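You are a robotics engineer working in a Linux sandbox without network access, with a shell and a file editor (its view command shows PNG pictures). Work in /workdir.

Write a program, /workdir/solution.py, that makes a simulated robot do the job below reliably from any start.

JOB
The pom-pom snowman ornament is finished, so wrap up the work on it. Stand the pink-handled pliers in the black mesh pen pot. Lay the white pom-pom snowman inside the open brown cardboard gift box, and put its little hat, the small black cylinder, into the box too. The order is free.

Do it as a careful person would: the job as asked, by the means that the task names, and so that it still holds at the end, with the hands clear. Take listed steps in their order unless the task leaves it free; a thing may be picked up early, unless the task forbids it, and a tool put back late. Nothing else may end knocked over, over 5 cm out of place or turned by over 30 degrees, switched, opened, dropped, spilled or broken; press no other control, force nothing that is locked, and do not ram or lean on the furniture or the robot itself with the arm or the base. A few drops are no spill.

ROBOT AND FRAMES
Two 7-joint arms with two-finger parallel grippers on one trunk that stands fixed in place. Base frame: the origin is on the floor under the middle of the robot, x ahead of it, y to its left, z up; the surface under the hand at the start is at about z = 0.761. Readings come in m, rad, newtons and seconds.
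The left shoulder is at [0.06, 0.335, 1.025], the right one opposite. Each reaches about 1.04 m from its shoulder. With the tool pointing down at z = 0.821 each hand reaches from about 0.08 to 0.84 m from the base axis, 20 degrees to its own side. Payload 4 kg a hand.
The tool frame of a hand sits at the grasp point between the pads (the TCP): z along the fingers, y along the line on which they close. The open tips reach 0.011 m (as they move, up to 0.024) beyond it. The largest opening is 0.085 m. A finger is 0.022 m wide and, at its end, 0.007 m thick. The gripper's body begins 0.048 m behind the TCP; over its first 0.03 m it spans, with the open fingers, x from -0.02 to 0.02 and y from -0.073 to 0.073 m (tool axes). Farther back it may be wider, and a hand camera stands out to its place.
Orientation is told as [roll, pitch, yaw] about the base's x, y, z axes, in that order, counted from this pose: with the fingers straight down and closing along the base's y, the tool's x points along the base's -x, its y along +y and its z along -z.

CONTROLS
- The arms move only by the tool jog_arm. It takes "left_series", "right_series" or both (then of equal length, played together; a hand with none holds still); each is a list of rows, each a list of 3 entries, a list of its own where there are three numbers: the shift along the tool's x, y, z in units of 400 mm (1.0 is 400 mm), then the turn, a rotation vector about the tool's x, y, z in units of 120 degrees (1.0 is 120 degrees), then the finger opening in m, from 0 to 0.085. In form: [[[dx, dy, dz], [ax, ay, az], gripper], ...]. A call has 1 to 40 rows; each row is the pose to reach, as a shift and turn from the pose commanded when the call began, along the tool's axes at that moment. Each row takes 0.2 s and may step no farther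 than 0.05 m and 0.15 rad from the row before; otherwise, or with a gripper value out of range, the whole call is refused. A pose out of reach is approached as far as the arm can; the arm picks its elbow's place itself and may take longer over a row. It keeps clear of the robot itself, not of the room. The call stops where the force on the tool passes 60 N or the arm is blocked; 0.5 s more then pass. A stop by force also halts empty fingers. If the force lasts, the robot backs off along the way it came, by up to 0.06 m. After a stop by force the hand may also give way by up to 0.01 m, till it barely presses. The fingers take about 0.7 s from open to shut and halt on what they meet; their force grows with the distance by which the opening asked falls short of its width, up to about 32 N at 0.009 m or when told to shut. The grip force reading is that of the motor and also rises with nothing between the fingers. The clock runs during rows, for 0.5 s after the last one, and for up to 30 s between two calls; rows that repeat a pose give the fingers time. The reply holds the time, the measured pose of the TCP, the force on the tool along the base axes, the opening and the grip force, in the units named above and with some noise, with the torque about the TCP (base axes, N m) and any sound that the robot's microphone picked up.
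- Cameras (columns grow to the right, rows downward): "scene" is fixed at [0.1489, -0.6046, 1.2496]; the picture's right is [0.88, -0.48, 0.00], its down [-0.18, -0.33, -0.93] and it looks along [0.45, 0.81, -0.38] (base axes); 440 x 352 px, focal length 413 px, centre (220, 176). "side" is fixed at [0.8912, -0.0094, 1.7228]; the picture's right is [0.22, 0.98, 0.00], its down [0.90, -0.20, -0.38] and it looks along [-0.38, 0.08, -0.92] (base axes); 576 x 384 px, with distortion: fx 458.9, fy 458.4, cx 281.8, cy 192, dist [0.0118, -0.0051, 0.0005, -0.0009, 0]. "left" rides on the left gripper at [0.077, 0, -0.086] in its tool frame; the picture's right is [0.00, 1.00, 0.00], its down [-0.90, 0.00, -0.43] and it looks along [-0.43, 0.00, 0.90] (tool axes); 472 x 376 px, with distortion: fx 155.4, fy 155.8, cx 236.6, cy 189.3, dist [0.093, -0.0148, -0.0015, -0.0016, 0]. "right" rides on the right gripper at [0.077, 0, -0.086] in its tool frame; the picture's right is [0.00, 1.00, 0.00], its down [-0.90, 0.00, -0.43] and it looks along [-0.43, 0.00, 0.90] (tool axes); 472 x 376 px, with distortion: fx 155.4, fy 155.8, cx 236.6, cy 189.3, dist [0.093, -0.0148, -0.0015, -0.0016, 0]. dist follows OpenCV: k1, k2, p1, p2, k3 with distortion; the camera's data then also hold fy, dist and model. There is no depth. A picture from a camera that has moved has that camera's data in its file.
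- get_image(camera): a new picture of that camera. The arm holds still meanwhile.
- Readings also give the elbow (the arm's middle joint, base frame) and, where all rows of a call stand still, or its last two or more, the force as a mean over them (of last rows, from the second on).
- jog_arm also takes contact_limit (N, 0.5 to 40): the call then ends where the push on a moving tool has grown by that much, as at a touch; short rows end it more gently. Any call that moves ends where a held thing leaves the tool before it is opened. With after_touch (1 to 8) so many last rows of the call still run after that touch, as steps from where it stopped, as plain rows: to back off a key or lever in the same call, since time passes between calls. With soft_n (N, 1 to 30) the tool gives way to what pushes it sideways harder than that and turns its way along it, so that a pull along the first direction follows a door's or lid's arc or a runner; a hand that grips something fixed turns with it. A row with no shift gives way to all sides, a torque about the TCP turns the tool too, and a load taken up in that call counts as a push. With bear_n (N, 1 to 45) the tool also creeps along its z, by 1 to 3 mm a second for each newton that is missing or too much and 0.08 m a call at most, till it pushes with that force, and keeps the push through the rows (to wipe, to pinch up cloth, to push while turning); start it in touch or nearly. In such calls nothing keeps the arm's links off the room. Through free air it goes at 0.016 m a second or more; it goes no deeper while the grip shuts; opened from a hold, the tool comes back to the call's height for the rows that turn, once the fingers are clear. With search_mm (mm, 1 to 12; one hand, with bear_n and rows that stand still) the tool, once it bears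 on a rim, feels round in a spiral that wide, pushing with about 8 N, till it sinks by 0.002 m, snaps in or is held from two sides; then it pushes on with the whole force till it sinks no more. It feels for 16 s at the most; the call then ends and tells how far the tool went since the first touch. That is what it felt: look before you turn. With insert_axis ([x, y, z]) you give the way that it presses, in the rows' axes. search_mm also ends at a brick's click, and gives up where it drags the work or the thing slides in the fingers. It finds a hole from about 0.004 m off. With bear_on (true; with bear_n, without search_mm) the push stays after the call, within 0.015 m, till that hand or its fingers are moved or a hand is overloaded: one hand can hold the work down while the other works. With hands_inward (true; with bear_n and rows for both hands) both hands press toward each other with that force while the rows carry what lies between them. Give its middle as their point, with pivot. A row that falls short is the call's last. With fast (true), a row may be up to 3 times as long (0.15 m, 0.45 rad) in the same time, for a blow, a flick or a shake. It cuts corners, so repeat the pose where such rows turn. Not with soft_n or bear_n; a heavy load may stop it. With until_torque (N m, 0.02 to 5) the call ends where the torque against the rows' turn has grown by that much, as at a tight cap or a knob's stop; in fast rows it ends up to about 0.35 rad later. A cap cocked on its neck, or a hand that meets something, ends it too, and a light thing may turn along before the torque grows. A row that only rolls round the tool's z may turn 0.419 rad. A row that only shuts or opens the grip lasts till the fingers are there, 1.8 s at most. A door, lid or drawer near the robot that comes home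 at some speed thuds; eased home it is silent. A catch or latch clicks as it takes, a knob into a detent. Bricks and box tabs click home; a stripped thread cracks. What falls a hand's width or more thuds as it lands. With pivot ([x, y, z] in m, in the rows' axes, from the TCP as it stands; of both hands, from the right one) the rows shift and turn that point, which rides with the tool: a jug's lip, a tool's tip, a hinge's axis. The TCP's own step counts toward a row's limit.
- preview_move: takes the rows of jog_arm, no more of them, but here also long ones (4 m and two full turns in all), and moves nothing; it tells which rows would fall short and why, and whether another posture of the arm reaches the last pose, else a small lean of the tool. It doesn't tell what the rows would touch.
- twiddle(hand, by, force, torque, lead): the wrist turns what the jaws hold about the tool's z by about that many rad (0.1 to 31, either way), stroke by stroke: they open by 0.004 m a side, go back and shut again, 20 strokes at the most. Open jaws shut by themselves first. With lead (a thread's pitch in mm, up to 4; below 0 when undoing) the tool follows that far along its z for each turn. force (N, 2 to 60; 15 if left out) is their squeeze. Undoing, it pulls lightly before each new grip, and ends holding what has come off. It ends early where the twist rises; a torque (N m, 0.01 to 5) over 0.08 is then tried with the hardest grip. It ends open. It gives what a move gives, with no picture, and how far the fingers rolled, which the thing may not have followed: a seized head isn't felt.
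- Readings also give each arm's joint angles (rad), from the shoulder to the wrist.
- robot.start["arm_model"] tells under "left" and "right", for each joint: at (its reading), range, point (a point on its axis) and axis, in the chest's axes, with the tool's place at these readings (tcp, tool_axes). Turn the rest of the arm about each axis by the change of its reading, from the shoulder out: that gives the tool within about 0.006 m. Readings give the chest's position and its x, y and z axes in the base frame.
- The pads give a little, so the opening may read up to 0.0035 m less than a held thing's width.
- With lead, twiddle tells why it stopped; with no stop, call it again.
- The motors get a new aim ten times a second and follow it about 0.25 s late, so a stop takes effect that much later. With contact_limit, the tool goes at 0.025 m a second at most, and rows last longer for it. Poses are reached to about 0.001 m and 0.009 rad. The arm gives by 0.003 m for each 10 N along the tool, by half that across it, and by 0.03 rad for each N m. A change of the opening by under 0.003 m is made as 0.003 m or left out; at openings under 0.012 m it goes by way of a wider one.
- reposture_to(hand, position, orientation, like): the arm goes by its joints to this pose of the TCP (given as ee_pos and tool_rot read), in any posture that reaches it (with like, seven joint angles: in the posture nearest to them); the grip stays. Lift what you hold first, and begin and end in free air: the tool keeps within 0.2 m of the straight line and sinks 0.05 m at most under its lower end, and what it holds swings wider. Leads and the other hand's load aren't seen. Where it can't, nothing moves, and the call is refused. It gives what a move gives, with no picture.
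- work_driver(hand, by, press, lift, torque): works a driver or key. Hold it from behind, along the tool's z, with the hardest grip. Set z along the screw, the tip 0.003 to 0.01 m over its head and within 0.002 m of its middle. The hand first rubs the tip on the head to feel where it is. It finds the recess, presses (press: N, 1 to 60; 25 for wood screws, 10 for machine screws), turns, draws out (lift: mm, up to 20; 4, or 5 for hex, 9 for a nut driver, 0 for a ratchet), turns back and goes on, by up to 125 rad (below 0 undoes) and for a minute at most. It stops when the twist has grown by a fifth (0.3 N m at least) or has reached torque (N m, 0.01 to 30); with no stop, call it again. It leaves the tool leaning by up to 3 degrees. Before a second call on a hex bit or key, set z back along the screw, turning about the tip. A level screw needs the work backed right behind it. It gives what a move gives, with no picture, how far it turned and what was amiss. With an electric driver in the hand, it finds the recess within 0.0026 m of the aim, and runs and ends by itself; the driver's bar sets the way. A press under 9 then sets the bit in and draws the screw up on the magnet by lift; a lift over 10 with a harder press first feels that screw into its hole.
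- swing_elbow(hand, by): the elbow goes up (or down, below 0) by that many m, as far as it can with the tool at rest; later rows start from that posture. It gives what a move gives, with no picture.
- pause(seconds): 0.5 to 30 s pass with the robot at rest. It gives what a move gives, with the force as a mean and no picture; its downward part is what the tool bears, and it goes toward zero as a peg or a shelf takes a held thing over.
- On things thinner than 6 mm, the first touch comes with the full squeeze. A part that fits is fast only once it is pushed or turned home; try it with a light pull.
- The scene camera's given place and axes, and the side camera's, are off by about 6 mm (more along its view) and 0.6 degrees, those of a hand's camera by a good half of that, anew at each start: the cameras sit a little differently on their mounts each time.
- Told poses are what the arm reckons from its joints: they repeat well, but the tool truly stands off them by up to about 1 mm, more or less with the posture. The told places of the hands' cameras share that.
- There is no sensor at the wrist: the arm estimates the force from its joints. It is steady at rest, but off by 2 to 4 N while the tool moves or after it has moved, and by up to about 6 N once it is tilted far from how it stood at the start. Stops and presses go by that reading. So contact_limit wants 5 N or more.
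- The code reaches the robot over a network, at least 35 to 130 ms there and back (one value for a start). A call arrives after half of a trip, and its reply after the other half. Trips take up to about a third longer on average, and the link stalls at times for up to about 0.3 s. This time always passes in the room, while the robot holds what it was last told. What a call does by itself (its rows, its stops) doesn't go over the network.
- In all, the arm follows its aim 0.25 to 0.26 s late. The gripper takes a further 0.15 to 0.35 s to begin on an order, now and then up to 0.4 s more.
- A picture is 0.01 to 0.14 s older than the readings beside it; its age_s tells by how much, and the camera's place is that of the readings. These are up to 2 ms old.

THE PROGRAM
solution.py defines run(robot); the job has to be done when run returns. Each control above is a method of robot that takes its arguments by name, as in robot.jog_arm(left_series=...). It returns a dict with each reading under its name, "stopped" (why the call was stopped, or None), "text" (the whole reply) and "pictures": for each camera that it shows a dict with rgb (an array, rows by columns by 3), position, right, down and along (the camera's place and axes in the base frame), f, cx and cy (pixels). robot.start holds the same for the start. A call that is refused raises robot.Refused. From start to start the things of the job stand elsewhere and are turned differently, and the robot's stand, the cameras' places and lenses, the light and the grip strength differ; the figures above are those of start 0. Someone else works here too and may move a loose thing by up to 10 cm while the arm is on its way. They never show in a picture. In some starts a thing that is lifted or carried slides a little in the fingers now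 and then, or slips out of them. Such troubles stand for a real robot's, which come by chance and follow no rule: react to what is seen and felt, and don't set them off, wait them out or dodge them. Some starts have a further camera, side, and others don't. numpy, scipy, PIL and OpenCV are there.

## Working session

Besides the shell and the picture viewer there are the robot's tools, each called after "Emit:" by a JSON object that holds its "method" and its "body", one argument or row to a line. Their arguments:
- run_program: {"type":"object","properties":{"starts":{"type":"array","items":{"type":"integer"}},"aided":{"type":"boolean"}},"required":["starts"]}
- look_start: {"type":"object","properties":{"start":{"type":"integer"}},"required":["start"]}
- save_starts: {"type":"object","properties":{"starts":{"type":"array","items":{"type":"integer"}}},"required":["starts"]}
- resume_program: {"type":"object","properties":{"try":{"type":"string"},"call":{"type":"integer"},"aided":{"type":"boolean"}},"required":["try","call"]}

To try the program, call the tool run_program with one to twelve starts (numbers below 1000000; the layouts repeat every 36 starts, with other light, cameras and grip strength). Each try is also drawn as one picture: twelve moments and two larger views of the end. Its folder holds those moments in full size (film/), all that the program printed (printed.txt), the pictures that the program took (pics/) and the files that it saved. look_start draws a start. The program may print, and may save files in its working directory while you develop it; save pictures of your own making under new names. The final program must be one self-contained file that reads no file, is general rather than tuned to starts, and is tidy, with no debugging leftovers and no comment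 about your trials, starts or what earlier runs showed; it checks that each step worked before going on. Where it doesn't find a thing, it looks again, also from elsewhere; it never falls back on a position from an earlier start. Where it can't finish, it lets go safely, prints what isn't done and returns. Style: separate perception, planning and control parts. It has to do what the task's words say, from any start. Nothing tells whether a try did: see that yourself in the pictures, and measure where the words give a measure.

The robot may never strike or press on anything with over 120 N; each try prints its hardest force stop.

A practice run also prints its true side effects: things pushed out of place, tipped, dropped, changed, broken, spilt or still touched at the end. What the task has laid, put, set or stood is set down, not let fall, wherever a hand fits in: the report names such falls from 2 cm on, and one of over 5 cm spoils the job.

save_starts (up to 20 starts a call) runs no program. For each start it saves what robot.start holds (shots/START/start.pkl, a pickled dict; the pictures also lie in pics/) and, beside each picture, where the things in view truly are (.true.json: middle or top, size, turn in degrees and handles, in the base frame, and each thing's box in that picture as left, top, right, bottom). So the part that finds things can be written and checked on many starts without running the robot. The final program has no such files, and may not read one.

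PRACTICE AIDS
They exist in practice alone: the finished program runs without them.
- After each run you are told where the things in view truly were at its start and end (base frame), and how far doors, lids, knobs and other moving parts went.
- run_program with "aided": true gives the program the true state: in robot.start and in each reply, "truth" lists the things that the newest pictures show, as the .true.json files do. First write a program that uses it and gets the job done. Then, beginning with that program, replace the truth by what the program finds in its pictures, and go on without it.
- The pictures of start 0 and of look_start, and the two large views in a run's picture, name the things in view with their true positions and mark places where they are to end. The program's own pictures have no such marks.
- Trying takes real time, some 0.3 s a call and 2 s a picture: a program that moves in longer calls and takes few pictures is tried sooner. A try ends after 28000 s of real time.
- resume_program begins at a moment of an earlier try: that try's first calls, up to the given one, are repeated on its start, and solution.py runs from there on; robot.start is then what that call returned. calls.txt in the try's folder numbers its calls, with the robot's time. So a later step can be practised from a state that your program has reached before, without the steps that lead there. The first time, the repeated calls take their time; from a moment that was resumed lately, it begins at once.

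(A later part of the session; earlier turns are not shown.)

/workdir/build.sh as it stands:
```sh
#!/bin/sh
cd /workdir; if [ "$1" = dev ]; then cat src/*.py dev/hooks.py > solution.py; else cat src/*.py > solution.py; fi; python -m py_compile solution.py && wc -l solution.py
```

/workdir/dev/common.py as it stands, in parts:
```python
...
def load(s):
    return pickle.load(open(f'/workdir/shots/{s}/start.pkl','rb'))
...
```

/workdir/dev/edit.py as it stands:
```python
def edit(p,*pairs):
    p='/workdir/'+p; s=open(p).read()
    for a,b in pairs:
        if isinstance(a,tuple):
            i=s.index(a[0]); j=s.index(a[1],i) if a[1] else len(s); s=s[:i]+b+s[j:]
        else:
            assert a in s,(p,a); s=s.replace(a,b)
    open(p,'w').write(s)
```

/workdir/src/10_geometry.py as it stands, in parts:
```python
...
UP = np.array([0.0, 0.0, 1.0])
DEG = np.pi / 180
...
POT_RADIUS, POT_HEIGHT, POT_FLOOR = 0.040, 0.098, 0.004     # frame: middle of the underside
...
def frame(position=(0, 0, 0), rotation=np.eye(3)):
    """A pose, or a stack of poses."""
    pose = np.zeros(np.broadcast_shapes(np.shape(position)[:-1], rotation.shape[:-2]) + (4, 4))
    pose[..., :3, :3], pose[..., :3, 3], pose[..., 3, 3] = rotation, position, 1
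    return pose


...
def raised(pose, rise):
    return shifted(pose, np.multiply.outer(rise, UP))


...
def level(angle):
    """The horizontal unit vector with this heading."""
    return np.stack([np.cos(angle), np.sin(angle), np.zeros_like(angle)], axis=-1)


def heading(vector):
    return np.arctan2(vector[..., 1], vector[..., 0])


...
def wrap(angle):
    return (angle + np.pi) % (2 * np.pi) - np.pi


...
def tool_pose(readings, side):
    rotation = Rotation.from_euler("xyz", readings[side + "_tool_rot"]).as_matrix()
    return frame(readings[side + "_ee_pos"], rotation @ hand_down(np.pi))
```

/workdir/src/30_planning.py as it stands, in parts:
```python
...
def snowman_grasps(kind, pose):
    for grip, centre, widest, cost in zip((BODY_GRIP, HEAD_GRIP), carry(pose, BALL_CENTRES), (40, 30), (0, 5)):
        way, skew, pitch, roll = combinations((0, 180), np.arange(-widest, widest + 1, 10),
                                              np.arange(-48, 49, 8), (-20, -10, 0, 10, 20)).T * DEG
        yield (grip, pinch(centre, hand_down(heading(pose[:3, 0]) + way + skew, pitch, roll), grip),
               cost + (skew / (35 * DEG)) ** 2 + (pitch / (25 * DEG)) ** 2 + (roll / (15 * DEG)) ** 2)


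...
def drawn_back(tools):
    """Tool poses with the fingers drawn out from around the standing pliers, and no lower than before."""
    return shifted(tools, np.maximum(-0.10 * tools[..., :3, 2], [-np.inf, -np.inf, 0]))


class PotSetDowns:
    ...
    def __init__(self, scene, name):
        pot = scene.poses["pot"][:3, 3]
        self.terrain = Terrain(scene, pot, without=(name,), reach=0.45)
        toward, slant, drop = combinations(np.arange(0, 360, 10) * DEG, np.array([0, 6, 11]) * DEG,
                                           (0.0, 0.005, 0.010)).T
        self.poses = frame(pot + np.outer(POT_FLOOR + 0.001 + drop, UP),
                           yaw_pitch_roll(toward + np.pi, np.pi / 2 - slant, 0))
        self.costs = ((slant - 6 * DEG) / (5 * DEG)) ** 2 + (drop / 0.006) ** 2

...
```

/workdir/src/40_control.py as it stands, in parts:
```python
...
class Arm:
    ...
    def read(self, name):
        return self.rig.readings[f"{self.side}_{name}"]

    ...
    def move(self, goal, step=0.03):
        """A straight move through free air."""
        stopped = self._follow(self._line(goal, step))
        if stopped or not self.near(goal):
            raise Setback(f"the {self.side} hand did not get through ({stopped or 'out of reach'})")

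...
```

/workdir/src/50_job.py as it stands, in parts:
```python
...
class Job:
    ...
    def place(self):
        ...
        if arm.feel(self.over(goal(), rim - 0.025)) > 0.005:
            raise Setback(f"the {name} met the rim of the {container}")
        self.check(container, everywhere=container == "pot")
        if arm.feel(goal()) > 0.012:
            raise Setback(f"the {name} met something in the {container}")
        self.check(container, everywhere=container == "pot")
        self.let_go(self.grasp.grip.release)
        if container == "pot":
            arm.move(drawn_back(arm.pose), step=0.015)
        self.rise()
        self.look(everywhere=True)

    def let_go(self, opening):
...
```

View /workdir/view/a.png

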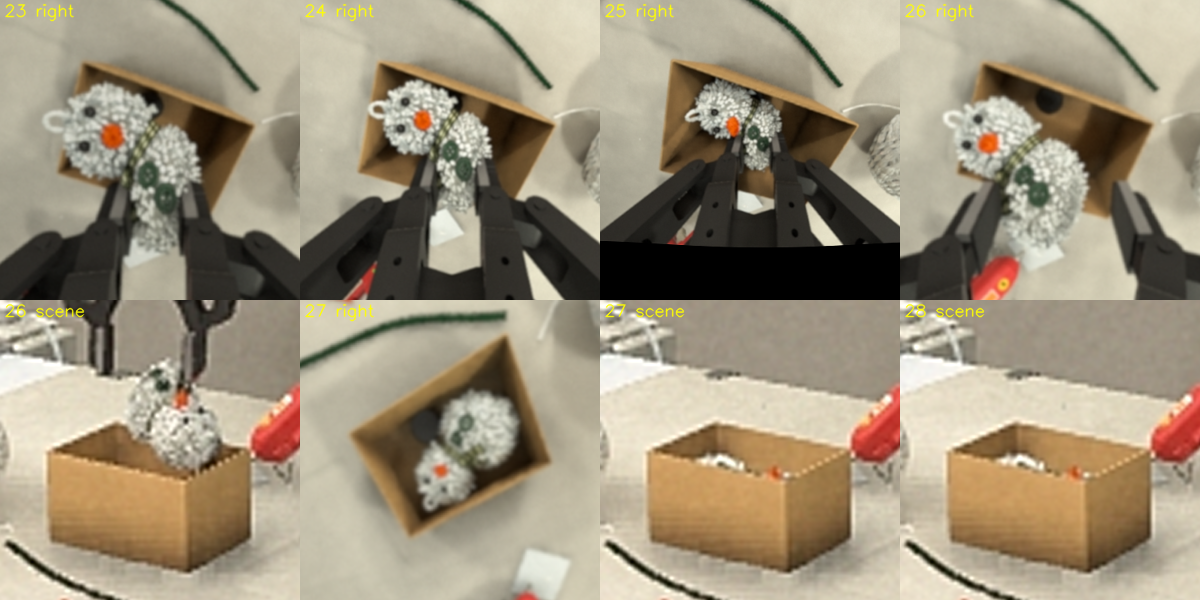

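```bash
cd /workdir && cat > /tmp/v.py <<'E'
import sys; sys.path.insert(0,'/workdir/dev')
exec(open('/workdir/dev/per.py').read())
for d in sorted(sum([glob.glob('/workdir/runs/%s*/log.pkl'%p) for p in sys.argv[1:]],[])):
    L=pickle.load(open(d,'rb'))['log']
    idx=[i for i,e in enumerate(L) if e['tag']=='place' and not e['load'] and L[i-1]['load'] and L[i-1]['load']['name']=='snowman']
    for i in idx:
        e=L[i-1]; ih=e['load']['in_hand']; T=tool_pose(e['readings'],e['load']['side']); box=e['poses']['box']
        sk=np.arcsin(ih[1,0])/DEG; P=np.linalg.inv(box)@T@ih; Tb=np.linalg.inv(box)@T
        t0=np.array(e['truth']['pom-pom snowman']['centre']); t1=np.array(L[i]['truth']['pom-pom snowman']['centre'])
        fold=lambda a: abs(wrap(2*a)/2)/DEG
        print(d.split('/')[-2],'head' if np.linalg.norm(ih[:2,3])>0.03 else 'body','skew %3.0f sn-box %2.0f close-box %2.0f tilt %2.0f roll %3.0f'%(abs(sk),fold(heading(P[:3,0])),fold(heading(Tb[:3,1])),np.arccos(-T[2,2])/DEG,np.arcsin(T[2,1])/DEG),'z',int(t0[2]*1e3),'moved',np.int32((t1-t0)*1e3))
E
python /tmp/v.py 020 021 023; cat dev/plantest.py
```

```text
020_start115 body skew  30 sn-box 40 close-box 21 tilt  8 roll   7 z 793 moved [-1  1  0]
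020_start116 body skew  30 sn-box 40 close-box 21 tilt  8 roll   6 z 792 moved [-8  0  0]
020_start118 body skew  30 sn-box 20 close-box 38 tilt  8 roll   1 z 797 moved [ 3  3 -7]
020_start119 body skew  30 sn-box 30 close-box 29 tilt  6 roll  -5 z 793 moved [ 2  2 -4]
020_start120 body skew  30 sn-box 20 close-box 40 tilt  0 roll   0 z 793 moved [ 2  0 -4]
020_start123 body skew  22 sn-box 30 close-box 38 tilt 26 roll  -5 z 796 moved [ 5 -6 -7]
020_start124 body skew  30 sn-box 20 close-box 40 tilt  0 roll  -0 z 792 moved [ 3  0 -3]
020_start125 body skew  40 sn-box 30 close-box 20 tilt  5 roll   0 z 789 moved [-3  0  0]
020_start127 body skew  21 sn-box 31 close-box 37 tilt 22 roll   4 z 799 moved [  5  -4 -10]
020_start128 body skew  30 sn-box 20 close-box 40 tilt  0 roll  -0 z 796 moved [-9 -3 -4]
020_start130 body skew  31 sn-box 20 close-box 39 tilt  3 roll   1 z 792 moved [-1  2 -3]
020_start131 body skew  40 sn-box 31 close-box 19 tilt 17 roll   3 z 797 moved [-6  6 -7]
021_start131 body skew  40 sn-box 19 close-box 31 tilt 16 roll   9 z 798 moved [ 3 -4 -8]
021_start153 body skew  30 sn-box 20 close-box 41 tilt  8 roll   7 z 792 moved [ 1  1 -3]
021_start165 body skew  40 sn-box 20 close-box 29 tilt  2 roll   2 z 792 moved [ 9 -1 -1]
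021_start168 body skew  42 sn-box 30 close-box 16 tilt 22 roll   5 z 794 moved [-2  0 -4]
021_start169 body skew  28 sn-box 50 close-box 10 tilt  8 roll   5 z 797 moved [-1  0 -1]
021_start170 body skew  30 sn-box 40 close-box 20 tilt  7 roll   7 z 799 moved [-2 -1 -3]
021_start171 body skew  30 sn-box 20 close-box 40 tilt  0 roll   0 z 792 moved [-1  0 -3]
021_start172 body skew  30 sn-box 20 close-box 40 tilt  0 roll   0 z 792 moved [ 1  0 -3]
021_start173 body skew  40 sn-box 18 close-box 32 tilt 19 roll  16 z 798 moved [ 3  1 -9]
021_start174 body skew  30 sn-box 20 close-box 40 tilt  0 roll  -0 z 793 moved [ 3  3 -4]
021_start175 body skew  32 sn-box 30 close-box 28 tilt 24 roll  -6 z 791 moved [ 0 -1 -1]
021_start177 body skew  30 sn-box 20 close-box 40 tilt  0 roll   0 z 793 moved [-2  4 -4]
023_start176 body skew  34 sn-box 18 close-box 36 tilt  8 roll  -3 z 794 moved [ 8  2 -5]
023_start177 body skew  30 sn-box 19 close-box 40 tilt  0 roll  -0 z 793 moved [ 3  1 -4]
023_start180 body skew  30 sn-box 40 close-box 20 tilt  8 roll   7 z 792 moved [-6  0 -2]
023_start181 body skew  39 sn-box 30 close-box 21 tilt  8 roll   7 z 792 moved [ 1 -3 -3]
023_start182 body skew  39 sn-box 20 close-box 29 tilt 11 roll   1 z 794 moved [-7 -4 -1]
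023_start183 body skew  41 sn-box 20 close-box 31 tilt 14 roll  11 z 795 moved [-4 -3 -3]
023_start184 body skew  41 sn-box 21 close-box 28 tilt 14 roll   5 z 797 moved [ 3 -1 -6]
023_start185 body skew  40 sn-box 30 close-box 20 tilt  6 roll  -0 z 797 moved [-13  -4  59]
023_start186 body skew  30 sn-box 30 close-box 29 tilt 12 roll  -5 z 796 moved [-1 -1 -5]
023_start187 body skew  30 sn-box 40 close-box 20 tilt  8 roll   7 z 792 moved [-5  1 -3]
023_start188 body skew  30 sn-box 40 close-box 21 tilt  8 roll   7 z 792 moved [-2  0 -2]
023_start189 body skew  30 sn-box 20 close-box 40 tilt  0 roll  -0 z 793 moved [ 4  0 -4]
exec(open('/workdir/dev/per.py').read())
from multiprocessing import Pool
cv2.setNumThreads(1)
def tilt(t): return np.arccos(-t[2,2])/DEG
def one(s):
    st=common.load(s); T=common.truth(s); out=[]
    sc=Scene(st['pictures'],{k:Kinematics(st,k) for k in SIDES}); sc.add(st['pictures'],st)
    for n in KINDS:
        if NAMES[n] in T: sc.poses[n]=true_pose(n,T)
    for n in CONTAINERS:
        if n not in sc.poses or CONTAINERS[n] not in sc.poses: out.append(n[:3]+' unseen'); continue
        t=time.time(); sd=SET_DOWNS[CONTAINERS[n]](sc,n); g=plan_grasp(sc,n,list(SIDES),sd)
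        if g is None: out.append(n[:3]+' NONE'); continue
        c,tool=sd.best(sc.models[g.side],g); pick=g.tool(sc.poses[n]); sc.poses[n]=tool@g.in_hand
        loc=np.linalg.inv(sc.poses[CONTAINERS[n]])@sc.poses[n]
        out.append('%s %s%s %.1f t%.0f/%.0f (%d,%d,%d) %.0fs'%(n[:3],g.side[0],'H'*(g.grip==HEAD_GRIP)+'F'*int(n=='pliers' and g.in_hand[0,0]>0),c,tilt(pick),tilt(tool),*(1e3*loc[:3,3]),time.time()-t))
    return '%2d '%s+' | '.join(out)
for r in Pool(2).imap(one,[int(a) for a in sys.argv[1:]] or range(36)): print(r,flush=True)
```

```bash
cd /workdir && grep -n -E " 12[0-9]\.[0-9] s" runs/023_start185/calls.txt; cat src/00*.py src/10*.py src/2*.py src/3*.py src/4*.py > solution.py; cat >> solution.py <<'E'
def run(robot):
    def jog(dz,w,dx=0):
        T=tool_pose(R[0],'right'); d=T[:3,:3].T@np.array([0,0,dz])+[dx,0,0]
        R[0]=robot.jog_arm(right_series=[[list(d/0.4),[0,0,0],w]])
        p=robot.get_image(camera='right')
        t=[t for t in p['truth'] if 'snowman' in t['name']]
        print(dz,w,R[0]['right_ee_pos'],R[0]['right_grip_width'],R[0]['right_grasp_force'],t and t[0]['centre'])
    R=[robot.pause(seconds=0.5)]
    jog(0,0.058)
    for _ in range(7): jog(0.012,0.058)
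E
```

```text
68:68 121.2 s jog_arm
69:69 121.3 s get_image
70:70 123.7 s jog_arm
71:71 123.7 s get_image
72:72 125.3 s jog_arm
73:73 126.9 s jog_arm
74:74 127.0 s get_image
75:75 127.0 s get_image
76:76 127.1 s get_image
```

Emit:
{"method": "resume_program", "body": {
  "try": "023_start185",
  "call": 71,
  "aided": true
}}

```text
start 185: the program ran to its end; ended at 132 s after 17 calls; force stops 0; side effects: none; picture: runs/024_start185/film.png
truly, at the start (base frame, m): cutting pliers middle [0.643, 0.099, 0.766], turned -23.0 degrees; pen pot middle [0.951, 0.065, 0.81], turned 23.0 degrees; pom-pom snowman middle [0.606, -0.151, 0.784]; gift box top [0.728, -0.106, 0.765], turned -45.0 degrees; toy hat crown middle [0.632, -0.049, 0.773], turned 50.0 degrees; gift box middle [0.728, -0.106, 0.796], turned -45.0 degrees; glue gun middle [0.564, -0.222, 0.81], turned 3.0 degrees; glue gun trigger middle [0.55, -0.223, 0.791], turned to -0.0 degrees (shut 0.0, open 16.0); pliers handle middle [0.636, 0.079, 0.766], turned to -0.0 degrees (shut 0.0, open 38.0); drip tile middle [0.643, -0.23, 0.763], turned -87.0 degrees
truly, at the end (base frame, m): cutting pliers middle [0.643, 0.099, 0.766], turned -23.0 degrees; pen pot middle [0.951, 0.065, 0.81], turned 23.0 degrees; pom-pom snowman middle [0.716, -0.097, 0.795]; gift box top [0.728, -0.106, 0.765], turned -45.0 degrees; toy hat crown middle [0.738, -0.077, 0.776], turned -35.0 degrees; gift box middle [0.728, -0.106, 0.796], turned -45.0 degrees; yarn end middle [0.857, -0.152, 0.776]; pipe cleaner middle [0.761, 0.017, 0.763]; drip tile middle [0.643, -0.23, 0.763], turned -87.0 degrees; yarn ball middle [0.878, -0.212, 0.806], turned -115.0 degrees; wire stand middle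 [0.6, -0.221, 0.767], turned to -0.0 degrees (shut 0.0, open 100.0); glue gun middle [0.564, -0.222, 0.81], turned 3.0 degrees; glue gun trigger middle [0.55, -0.223, 0.791], turned to -0.0 degrees (shut 0.0, open 16.0); pliers handle middle [0.636, 0.079, 0.766], turned to -0.0 degrees (shut 0.0, open 38.0); pipe cleaner middle [0.802, 0.125, 0.763]; ribbon spool middle [0.753, 0.167, 0.767], turned -69.0 degrees
truly, parts that move: glue gun trigger turns from 0 (shut) to 16 (open) degrees: -0 at the start, -0 to -0 on the way, -0 at the end; pliers handle turns from 0 (shut) to 38 (open) degrees: -0 at the start, -0 to -0 on the way, -0 at the end; grey second winding arch turns from 0 (shut) to 120 (open) degrees: 0 at the start, 0 to 0 on the way, 0 at the end; grey first winding arch turns from 0 (shut) to 120 (open) degrees: -0 at the start, -0 to -0 on the way, -0 at the end; brown second winding arch turns from 0 (shut) to 120 (open) degrees: -0 at the start, -0 to -0 on the way, -0 at the end; wire stand turns from 0 (shut) to 100 (open) degrees: -0 at the start, -0 to -0 on the way, -0 at the end; heat switch slides from 0 (shut) to 5 (open) mm: -0 at the start, -0 to -0 on the way, -0 at the end
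0 0.058 [0.726, -0.1163, 0.818] 0.058 0.0 [0.716, -0.097, 0.795]
0.012 0.058 [0.7259, -0.1159, 0.83] 0.058 0.0 [0.716, -0.097, 0.795]
0.012 0.058 [0.726, -0.1153, 0.8417] 0.058 0.2 [0.716, -0.097, 0.795]
0.012 0.058 [0.7254, -0.1157, 0.8536] 0.058 0.1 [0.716, -0.097, 0.795]
0.012 0.058 [0.7255, -0.1162, 0.8653] 0.058 0.0 [0.716, -0.097, 0.795]
0.012 0.058 [0.7258, -0.1164, 0.8775] 0.058 0.0 [0.716, -0.097, 0.795]
0.012 0.058 [0.7258, -0.1154, 0.8892] 0.058 0.0 [0.716, -0.097, 0.795]
0.012 0.058 [0.7264, -0.1164, 0.9019] 0.058 0.0 [0.716, -0.097, 0.795]
```

```bash
cd /workdir && cat src/00*.py src/10*.py src/2*.py src/3*.py src/4*.py > solution.py; cat >> solution.py <<'E'
def run(robot):
    def jog(dz,w,n):
        T=tool_pose(R[0],'right'); d=T[:3,:3].T@np.array([0,0,dz])
        R[0]=robot.jog_arm(right_series=[[list(d/0.4*(k+1)/n),[0,0,0],w] for k in range(n)])
        for _ in range(3):
            p=robot.get_image(camera='right')
            t=[t for t in p['truth'] if 'snowman' in t['name']]
            print(dz,w,R[0]['right_ee_pos'],R[0]['right_grip_width'],R[0]['right_grasp_force'],t and t[0]['centre'])
    R=[robot.start]
    t=[t for t in robot.start['truth'] if 'snowman' in t['name']]; print(t)
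    jog(0.084,0.058,5)
    R[0]=robot.pause(seconds=1); jog(0,0.058,1)
E
```

```text
(no output)
```

Emit:
{"method": "resume_program", "body": {
  "try": "023_start185",
  "call": 72,
  "aided": true
}}

```text
start 185: the program ran to its end; ended at 130 s after 9 calls; force stops 0; side effects: none; picture: runs/025_start185/film.png
truly, at the start (base frame, m): cutting pliers middle [0.643, 0.099, 0.766], turned -23.0 degrees; pen pot middle [0.951, 0.065, 0.81], turned 23.0 degrees; pom-pom snowman middle [0.606, -0.151, 0.784]; gift box top [0.728, -0.106, 0.765], turned -45.0 degrees; toy hat crown middle [0.632, -0.049, 0.773], turned 50.0 degrees; gift box middle [0.728, -0.106, 0.796], turned -45.0 degrees; glue gun middle [0.564, -0.222, 0.81], turned 3.0 degrees; glue gun trigger middle [0.55, -0.223, 0.791], turned to -0.0 degrees (shut 0.0, open 16.0); pliers handle middle [0.636, 0.079, 0.766], turned to -0.0 degrees (shut 0.0, open 38.0); drip tile middle [0.643, -0.23, 0.763], turned -87.0 degrees
truly, at the end (base frame, m): cutting pliers middle [0.643, 0.099, 0.766], turned -23.0 degrees; pen pot middle [0.951, 0.065, 0.81], turned 23.0 degrees; pom-pom snowman middle [0.724, -0.108, 0.789]; gift box top [0.728, -0.106, 0.765], turned -45.0 degrees; toy hat crown middle [0.735, -0.074, 0.776], turned -36.0 degrees; gift box middle [0.728, -0.106, 0.796], turned -45.0 degrees; yarn end middle [0.857, -0.152, 0.776]; pipe cleaner middle [0.761, 0.017, 0.763]; drip tile middle [0.643, -0.23, 0.763], turned -87.0 degrees; yarn ball middle [0.878, -0.212, 0.806], turned -115.0 degrees; wire stand middle [0.6, -0.221, 0.767], turned to -0.0 degrees (shut 0.0, open 100.0); glue gun middle [0.564, -0.222, 0.81], turned 3.0 degrees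; pliers handle middle [0.636, 0.079, 0.766], turned to -0.0 degrees (shut 0.0, open 38.0); pipe cleaner middle [0.802, 0.125, 0.763]; ribbon spool middle [0.753, 0.167, 0.767], turned -69.0 degrees; checked ribbon middle [0.745, 0.17, 0.766], its own corners [[0.757, 0.194, 0.763], [0.686, 0.156, 0.761], [0.686, 0.156, 0.77], [0.757, 0.194, 0.772]], 36% lying open
truly, parts that move: glue gun trigger turns from 0 (shut) to 16 (open) degrees: -0 at the start, -0 to -0 on the way, -0 at the end; pliers handle turns from 0 (shut) to 38 (open) degrees: -0 at the start, -0 to -0 on the way, -0 at the end; wire stand turns from 0 (shut) to 100 (open) degrees: -0 at the start, -0 to -0 on the way, -0 at the end; grey second winding arch turns from 0 (shut) to 120 (open) degrees: 0 at the start, 0 to 0 on the way, 0 at the end
[{'name': 'pom-pom snowman', 'centre': [0.716, -0.097, 0.795], 'corners': [[0.742, -0.124, 0.791], [0.725, -0.049, 0.8], [0.691, -0.061, 0.798], [0.703, -0.136, 0.787]], 'top_z': 0.824}]
0.084 0.058 [0.726, -0.1161, 0.9023] 0.058 0.0 [0.722, -0.094, 0.811]
0.084 0.058 [0.726, -0.1161, 0.9023] 0.058 0.0 [0.729, -0.121, 0.801]
0.084 0.058 [0.726, -0.1161, 0.9023] 0.058 0.0 [0.73, -0.121, 0.799]
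0 0.058 [0.726, -0.1163, 0.9018] 0.058 0.0 [0.724, -0.108, 0.789]
0 0.058 [0.726, -0.1163, 0.9018] 0.058 0.0 [0.724, -0.108, 0.789]
0 0.058 [0.726, -0.1163, 0.9018] 0.058 0.0 [0.724, -0.108, 0.789]
```

```bash
cd /workdir && cat src/00*.py src/10*.py src/2*.py src/3*.py src/4*.py > solution.py; cat >> solution.py <<'E'
def run(robot):
    def jog(dz,w,n):
        T=tool_pose(R[0],'right'); d=T[:3,:3].T@np.array([0,0,dz])
        R[0]=robot.jog_arm(right_series=[[list(d/0.4*(k+1)/n),[0,0,0],w] for k in range(n)])
        for _ in range(2):
            p=robot.get_image(camera='right')
            t=[t for t in p['truth'] if 'snowman' in t['name']]
            print(dz,w,R[0]['right_ee_pos'],R[0]['right_grip_width'],R[0]['right_grasp_force'],t and t[0]['centre'])
    R=[robot.start]
    robot.get_image(camera='right')
    jog(0.017,0.058,1)
    jog(0.017,0.058,1)
    jog(0.05,0.058,3)
E
```

```text
(no output)
```

Emit:
{"method": "resume_program", "body": {
  "try": "023_start185",
  "call": 72,
  "aided": true
}}

```text
start 185: the program ran to its end; ended at 129 s after 10 calls; force stops 0; side effects: none; picture: runs/026_start185/film.png
truly, at the start (base frame, m): cutting pliers middle [0.643, 0.099, 0.766], turned -23.0 degrees; pen pot middle [0.951, 0.065, 0.81], turned 23.0 degrees; pom-pom snowman middle [0.606, -0.151, 0.784]; gift box top [0.728, -0.106, 0.765], turned -45.0 degrees; toy hat crown middle [0.632, -0.049, 0.773], turned 50.0 degrees; gift box middle [0.728, -0.106, 0.796], turned -45.0 degrees; glue gun middle [0.564, -0.222, 0.81], turned 3.0 degrees; glue gun trigger middle [0.55, -0.223, 0.791], turned to -0.0 degrees (shut 0.0, open 16.0); pliers handle middle [0.636, 0.079, 0.766], turned to -0.0 degrees (shut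 0.0, open 38.0); drip tile middle [0.643, -0.23, 0.763], turned -87.0 degrees
truly, at the end (base frame, m): cutting pliers middle [0.643, 0.099, 0.766], turned -23.0 degrees; pen pot middle [0.951, 0.065, 0.81], turned 23.0 degrees; pom-pom snowman middle [0.718, -0.104, 0.79]; gift box top [0.728, -0.106, 0.765], turned -45.0 degrees; toy hat crown middle [0.739, -0.078, 0.776], turned -31.0 degrees; gift box middle [0.728, -0.106, 0.796], turned -45.0 degrees; yarn end middle [0.857, -0.152, 0.776]; pipe cleaner middle [0.761, 0.017, 0.763]; drip tile middle [0.643, -0.23, 0.763], turned -87.0 degrees; yarn ball middle [0.878, -0.212, 0.806], turned -115.0 degrees; wire stand middle [0.6, -0.221, 0.767], turned to -0.0 degrees (shut 0.0, open 100.0); glue gun middle [0.564, -0.222, 0.81], turned 3.0 degrees; pliers handle middle [0.636, 0.079, 0.766], turned to -0.0 degrees (shut 0.0, open 38.0); pipe cleaner middle [0.802, 0.125, 0.763]; ribbon spool middle [0.753, 0.167, 0.767], turned -69.0 degrees; checked ribbon middle [0.745, 0.17, 0.766], its own corners [[0.757, 0.194, 0.763], [0.686, 0.156, 0.761], [0.686, 0.156, 0.77], [0.757, 0.194, 0.772]], 36% lying open
truly, parts that move: glue gun trigger turns from 0 (shut) to 16 (open) degrees: -0 at the start, -0 to -0 on the way, -0 at the end; pliers handle turns from 0 (shut) to 38 (open) degrees: -0 at the start, -0 to -0 on the way, -0 at the end; wire stand turns from 0 (shut) to 100 (open) degrees: -0 at the start, -0 to -0 on the way, -0 at the end; heat switch slides from 0 (shut) to 5 (open) mm: -0 at the start, -0 to -0 on the way, -0 at the end
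0.017 0.058 [0.7263, -0.1158, 0.8346] 0.058 0.0 [0.716, -0.097, 0.798]
0.017 0.058 [0.7263, -0.1158, 0.8346] 0.058 0.0 [0.716, -0.097, 0.798]
0.017 0.058 [0.7261, -0.1154, 0.8514] 0.058 0.0 [0.716, -0.098, 0.813]
0.017 0.058 [0.7261, -0.1154, 0.8514] 0.058 0.0 [0.716, -0.098, 0.813]
0.05 0.058 [0.7261, -0.1153, 0.9017] 0.058 0.0 [0.718, -0.104, 0.79]
0.05 0.058 [0.7261, -0.1153, 0.9017] 0.058 0.0 [0.718, -0.104, 0.79]
```

```bash
cd /workdir && python - <<'E'
import glob,cv2,numpy as np
fs=sorted(glob.glob('runs/026_start185/pics/*right.png')); print(fs)
ims=[cv2.resize(cv2.imread(f)[110:330,120:350],None,fx=1.7,fy=1.7,interpolation=cv2.INTER_CUBIC) for f in fs]
cv2.imwrite('view/a.png',np.hstack([ims[k] for k in (-7,-6,-4)]))
E
```

```text
['runs/026_start185/pics/090_right.png', 'runs/026_start185/pics/092_right.png', 'runs/026_start185/pics/093_right.png', 'runs/026_start185/pics/095_right.png', 'runs/026_start185/pics/096_right.png', 'runs/026_start185/pics/098_right.png', 'runs/026_start185/pics/099_right.png']
```

View /workdir/view/a.png

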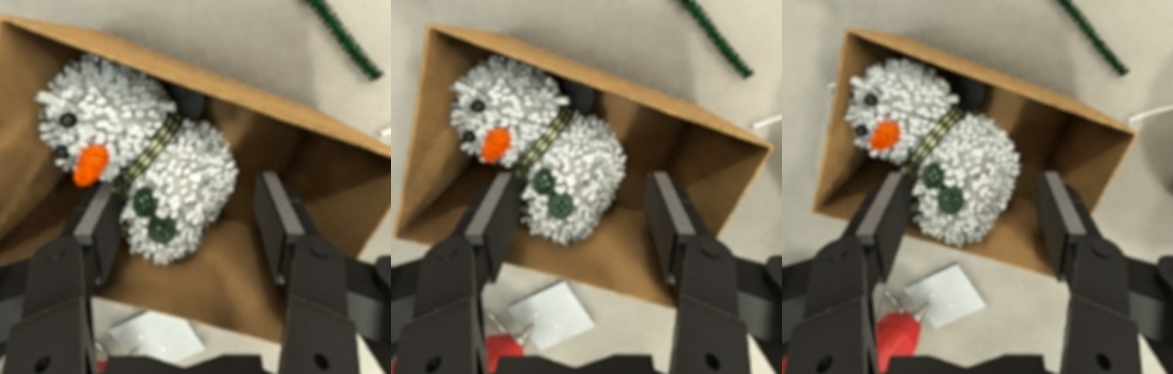

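```bash
cd /workdir && cat src/00*.py src/10*.py src/2*.py src/3*.py src/4*.py > solution.py; cat >> solution.py <<'E'
def run(robot):
    def jog(dz,w,n,dx=0):
        T=tool_pose(R[0],'right'); d=T[:3,:3].T@np.array([0,0,dz])+[dx,0,0]
        R[0]=robot.jog_arm(right_series=[[list(d/0.4*(k+1)/n),[0,0,0],w] for k in range(n)])
        for _ in range(2):
            p=robot.get_image(camera='right')
            t=[t['centre'] for t in p['truth'] if 'snowman' in t['name'] or t['name']=='gift box' and 'centre' in t]
            print(dz,w,R[0]['right_ee_pos'],R[0]['right_grip_width'],R[0]['right_grasp_force'],t)
    R=[robot.start]
    jog(0.0,0.058,1,-0.005)
    jog(0.034,0.058,2)
    jog(0.05,0.058,3)
E
```

```text
(no output)
```

Emit:
{"method": "resume_program", "body": {
  "try": "023_start185",
  "call": 72,
  "aided": true
}}

```text
start 185: the program ran to its end; ended at 129 s after 9 calls; force stops 0; side effects: none; picture: runs/027_start185/film.png
truly, at the start (base frame, m): cutting pliers middle [0.643, 0.099, 0.766], turned -23.0 degrees; pen pot middle [0.951, 0.065, 0.81], turned 23.0 degrees; pom-pom snowman middle [0.606, -0.151, 0.784]; gift box top [0.728, -0.106, 0.765], turned -45.0 degrees; toy hat crown middle [0.632, -0.049, 0.773], turned 50.0 degrees; gift box middle [0.728, -0.106, 0.796], turned -45.0 degrees; glue gun middle [0.564, -0.222, 0.81], turned 3.0 degrees; glue gun trigger middle [0.55, -0.223, 0.791], turned to -0.0 degrees (shut 0.0, open 16.0); pliers handle middle [0.636, 0.079, 0.766], turned to -0.0 degrees (shut 0.0, open 38.0); drip tile middle [0.643, -0.23, 0.763], turned -87.0 degrees
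truly, at the end (base frame, m): cutting pliers middle [0.643, 0.099, 0.766], turned -23.0 degrees; pen pot middle [0.951, 0.065, 0.81], turned 23.0 degrees; pom-pom snowman middle [0.71, -0.104, 0.856]; gift box top [0.728, -0.106, 0.765], turned -45.0 degrees; toy hat crown middle [0.738, -0.077, 0.776], turned -33.0 degrees; gift box middle [0.728, -0.106, 0.796], turned -45.0 degrees; yarn end middle [0.857, -0.152, 0.776]; drip tile middle [0.643, -0.23, 0.763], turned -87.0 degrees; pipe cleaner middle [0.761, 0.017, 0.763]; yarn ball middle [0.878, -0.212, 0.806], turned -115.0 degrees; wire stand middle [0.6, -0.221, 0.767], turned to -0.0 degrees (shut 0.0, open 100.0); glue gun middle [0.564, -0.222, 0.81], turned 3.0 degrees; pliers handle middle [0.636, 0.079, 0.766], turned to -0.0 degrees (shut 0.0, open 38.0); pipe cleaner middle [0.802, 0.125, 0.763]; ribbon spool middle [0.753, 0.167, 0.767], turned -69.0 degrees; checked ribbon middle [0.745, 0.17, 0.766], its own corners [[0.757, 0.194, 0.763], [0.686, 0.156, 0.761], [0.686, 0.156, 0.77], [0.757, 0.194, 0.772]], 36% lying open
truly, parts that move: glue gun trigger turns from 0 (shut) to 16 (open) degrees: -0 at the start, -0 to -0 on the way, -0 at the end; pliers handle turns from 0 (shut) to 38 (open) degrees: -0 at the start, -0 to -0 on the way, -0 at the end; wire stand turns from 0 (shut) to 100 (open) degrees: -0 at the start, -0 to -0 on the way, -0 at the end; heat switch slides from 0 (shut) to 5 (open) mm: -0 at the start, -0 to -0 on the way, -0 at the end
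0.0 0.058 [0.7241, -0.1206, 0.8171] 0.058 0.0 [[0.716, -0.097, 0.795], [0.728, -0.106, 0.796]]
0.0 0.058 [0.7241, -0.1206, 0.8171] 0.058 0.0 [[0.716, -0.097, 0.795], [0.728, -0.106, 0.796]]
0.034 0.058 [0.7237, -0.1203, 0.8511] 0.058 0.0 [[0.716, -0.098, 0.814], [0.728, -0.106, 0.796]]
0.034 0.058 [0.7237, -0.1203, 0.8511] 0.058 0.0 [[0.716, -0.098, 0.814], [0.728, -0.106, 0.796]]
0.05 0.058 [0.7244, -0.1204, 0.9005] 0.058 0.0 [[0.714, -0.104, 0.858], [0.728, -0.106, 0.796]]
0.05 0.058 [0.7244, -0.1204, 0.9005] 0.058 0.0 [[0.713, -0.104, 0.858], [0.728, -0.106, 0.796]]
```

```bash
cd /workdir && python - <<'E'
import glob,cv2,numpy as np
fs=sorted(glob.glob('runs/027_start185/pics/*right.png')); print(fs)
ims=[cv2.resize(cv2.imread(f)[130:300,130:300],None,fx=2.4,fy=2.4,interpolation=cv2.INTER_CUBIC) for f in fs]
cv2.imwrite('view/a.png',np.hstack([ims[k] for k in (-6,-4,-2)]))
E
cat src/00*.py src/10*.py src/2*.py src/3*.py src/4*.py > solution.py; cat >> solution.py <<'E'
def run(robot):
    def jog(dz,w,n,dx=0):
        T=tool_pose(R[0],'right'); d=T[:3,:3].T@np.array([0,0,dz])+[dx,0,0]
        R[0]=robot.jog_arm(right_series=[[list(d/0.4*(k+1)/n),[0,0,0],w] for k in range(n)])
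        for c in ('right','side'):
            p=robot.get_image(camera=c)
            t=[t['centre'] for t in p['truth'] if 'snowman' in t['name'] or t['name']=='gift box' and 'centre' in t]
        print(dz,w,R[0]['right_ee_pos'],R[0]['right_grip_width'],R[0]['right_grasp_force'],t)
    R=[robot.start]
    jog(0.036,0.058,9)
    jog(0.05,0.058,3)
E
```

```text
['runs/027_start185/pics/091_right.png', 'runs/027_start185/pics/092_right.png', 'runs/027_start185/pics/094_right.png', 'runs/027_start185/pics/095_right.png', 'runs/027_start185/pics/097_right.png', 'runs/027_start185/pics/098_right.png']
```

View /workdir/view/a.png

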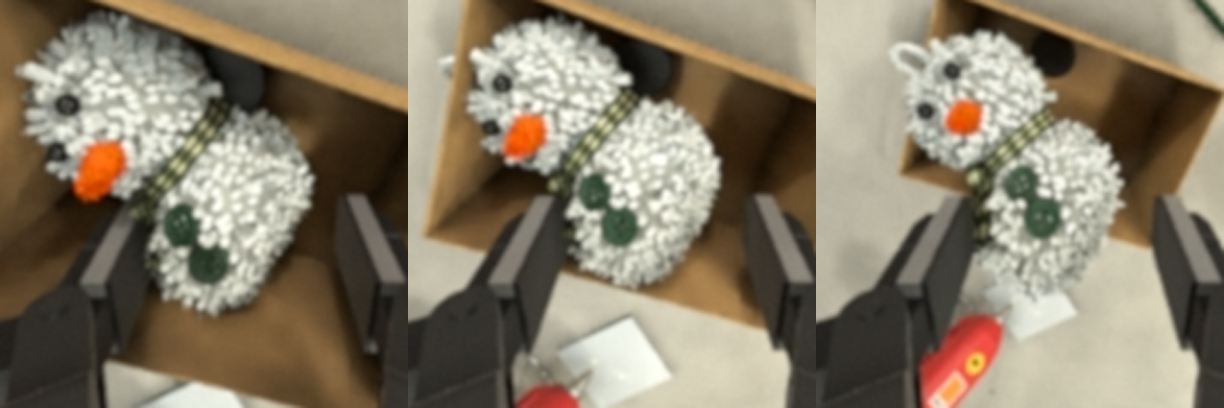

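Emit:
{"method": "resume_program", "body": {
  "try": "023_start185",
  "call": 72,
  "aided": true
}}

```text
start 185: the program ran to its end; ended at 129 s after 6 calls; force stops 0; side effects: none; picture: runs/028_start185/film.png
truly, at the start (base frame, m): cutting pliers middle [0.643, 0.099, 0.766], turned -23.0 degrees; pen pot middle [0.951, 0.065, 0.81], turned 23.0 degrees; pom-pom snowman middle [0.606, -0.151, 0.784]; gift box top [0.728, -0.106, 0.765], turned -45.0 degrees; toy hat crown middle [0.632, -0.049, 0.773], turned 50.0 degrees; gift box middle [0.728, -0.106, 0.796], turned -45.0 degrees; glue gun middle [0.564, -0.222, 0.81], turned 3.0 degrees; glue gun trigger middle [0.55, -0.223, 0.791], turned to -0.0 degrees (shut 0.0, open 16.0); pliers handle middle [0.636, 0.079, 0.766], turned to -0.0 degrees (shut 0.0, open 38.0); drip tile middle [0.643, -0.23, 0.763], turned -87.0 degrees
truly, at the end (base frame, m): cutting pliers middle [0.643, 0.099, 0.766], turned -23.0 degrees; pen pot middle [0.951, 0.065, 0.81], turned 23.0 degrees; pom-pom snowman middle [0.716, -0.098, 0.794]; gift box top [0.728, -0.106, 0.765], turned -45.0 degrees; toy hat crown middle [0.738, -0.077, 0.776], turned -33.0 degrees; gift box middle [0.728, -0.106, 0.796], turned -45.0 degrees; yarn end middle [0.857, -0.152, 0.776]; pipe cleaner middle [0.761, 0.017, 0.763]; drip tile middle [0.643, -0.23, 0.763], turned -87.0 degrees; yarn ball middle [0.878, -0.212, 0.806], turned -115.0 degrees; wire stand middle [0.6, -0.221, 0.767], turned to -0.0 degrees (shut 0.0, open 100.0); glue gun middle [0.564, -0.222, 0.81], turned 3.0 degrees; pliers handle middle [0.636, 0.079, 0.766], turned to -0.0 degrees (shut 0.0, open 38.0); pipe cleaner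 middle [0.802, 0.125, 0.763]; ribbon spool middle [0.753, 0.167, 0.767], turned -69.0 degrees; checked ribbon middle [0.745, 0.17, 0.766], its own corners [[0.757, 0.194, 0.763], [0.686, 0.156, 0.761], [0.686, 0.156, 0.77], [0.757, 0.194, 0.772]], 36% lying open
truly, parts that move: glue gun trigger turns from 0 (shut) to 16 (open) degrees: -0 at the start, -0 to -0 on the way, -0 at the end; pliers handle turns from 0 (shut) to 38 (open) degrees: -0 at the start, -0 to -0 on the way, -0 at the end; wire stand turns from 0 (shut) to 100 (open) degrees: -0 at the start, -0 to -0 on the way, -0 at the end; heat switch slides from 0 (shut) to 5 (open) mm: -0 at the start, -0 to -0 on the way, -0 at the end
0.036 0.058 [0.7265, -0.1159, 0.8535] 0.058 0.0 [[0.716, -0.097, 0.795], [0.728, -0.106, 0.796]]
0.05 0.058 [0.7264, -0.1165, 0.9033] 0.058 0.0 [[0.716, -0.098, 0.794], [0.728, -0.106, 0.796]]
```

```bash
cd /workdir && cat > /tmp/e.py <<'E'
import sys; sys.path.insert(0,'/workdir/dev')
from edit import edit
edit('src/30_planning.py',
('''               cost + (skew / (35 * DEG)) ** 2 + (pitch / (25 * DEG)) ** 2 + (roll / (15 * DEG)) ** 2)
''','''               cost + (skew / (35 * DEG)) ** 2 + (skew / (35 * DEG)) ** 8
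               + (pitch / (25 * DEG)) ** 2 + (roll / (15 * DEG)) ** 2)
'''),
('''np.array([0, 6, 11]) * DEG,
                                           (0.0, 0.005, 0.010)).T
        self.poses = frame(pot + np.outer(POT_FLOOR + 0.001 + drop, UP),
''','''np.array([0, 6, 11, 16]) * DEG,
                                           (0.0, 0.005, 0.010)).T
        foot = np.minimum(0.018 - (POT_HEIGHT - POT_FLOOR) * np.tan(slant), 0)
        self.poses = frame(pot + foot[:, None] * level(toward) + np.outer(POT_FLOOR + 0.001 + drop, UP),
'''))
edit('src/50_job.py',
('''            arm.move(drawn_back(arm.pose), step=0.015)
''','''            arm.move(drawn_back(arm.pose), step=0.015)
        else:
            arm.move(raised(arm.pose, 0.04), step=0.004)    # slowly, so that the fingers draw no wool up
'''))
E
python /tmp/e.py; ./build.sh dev
```

```text
1977 solution.py
```

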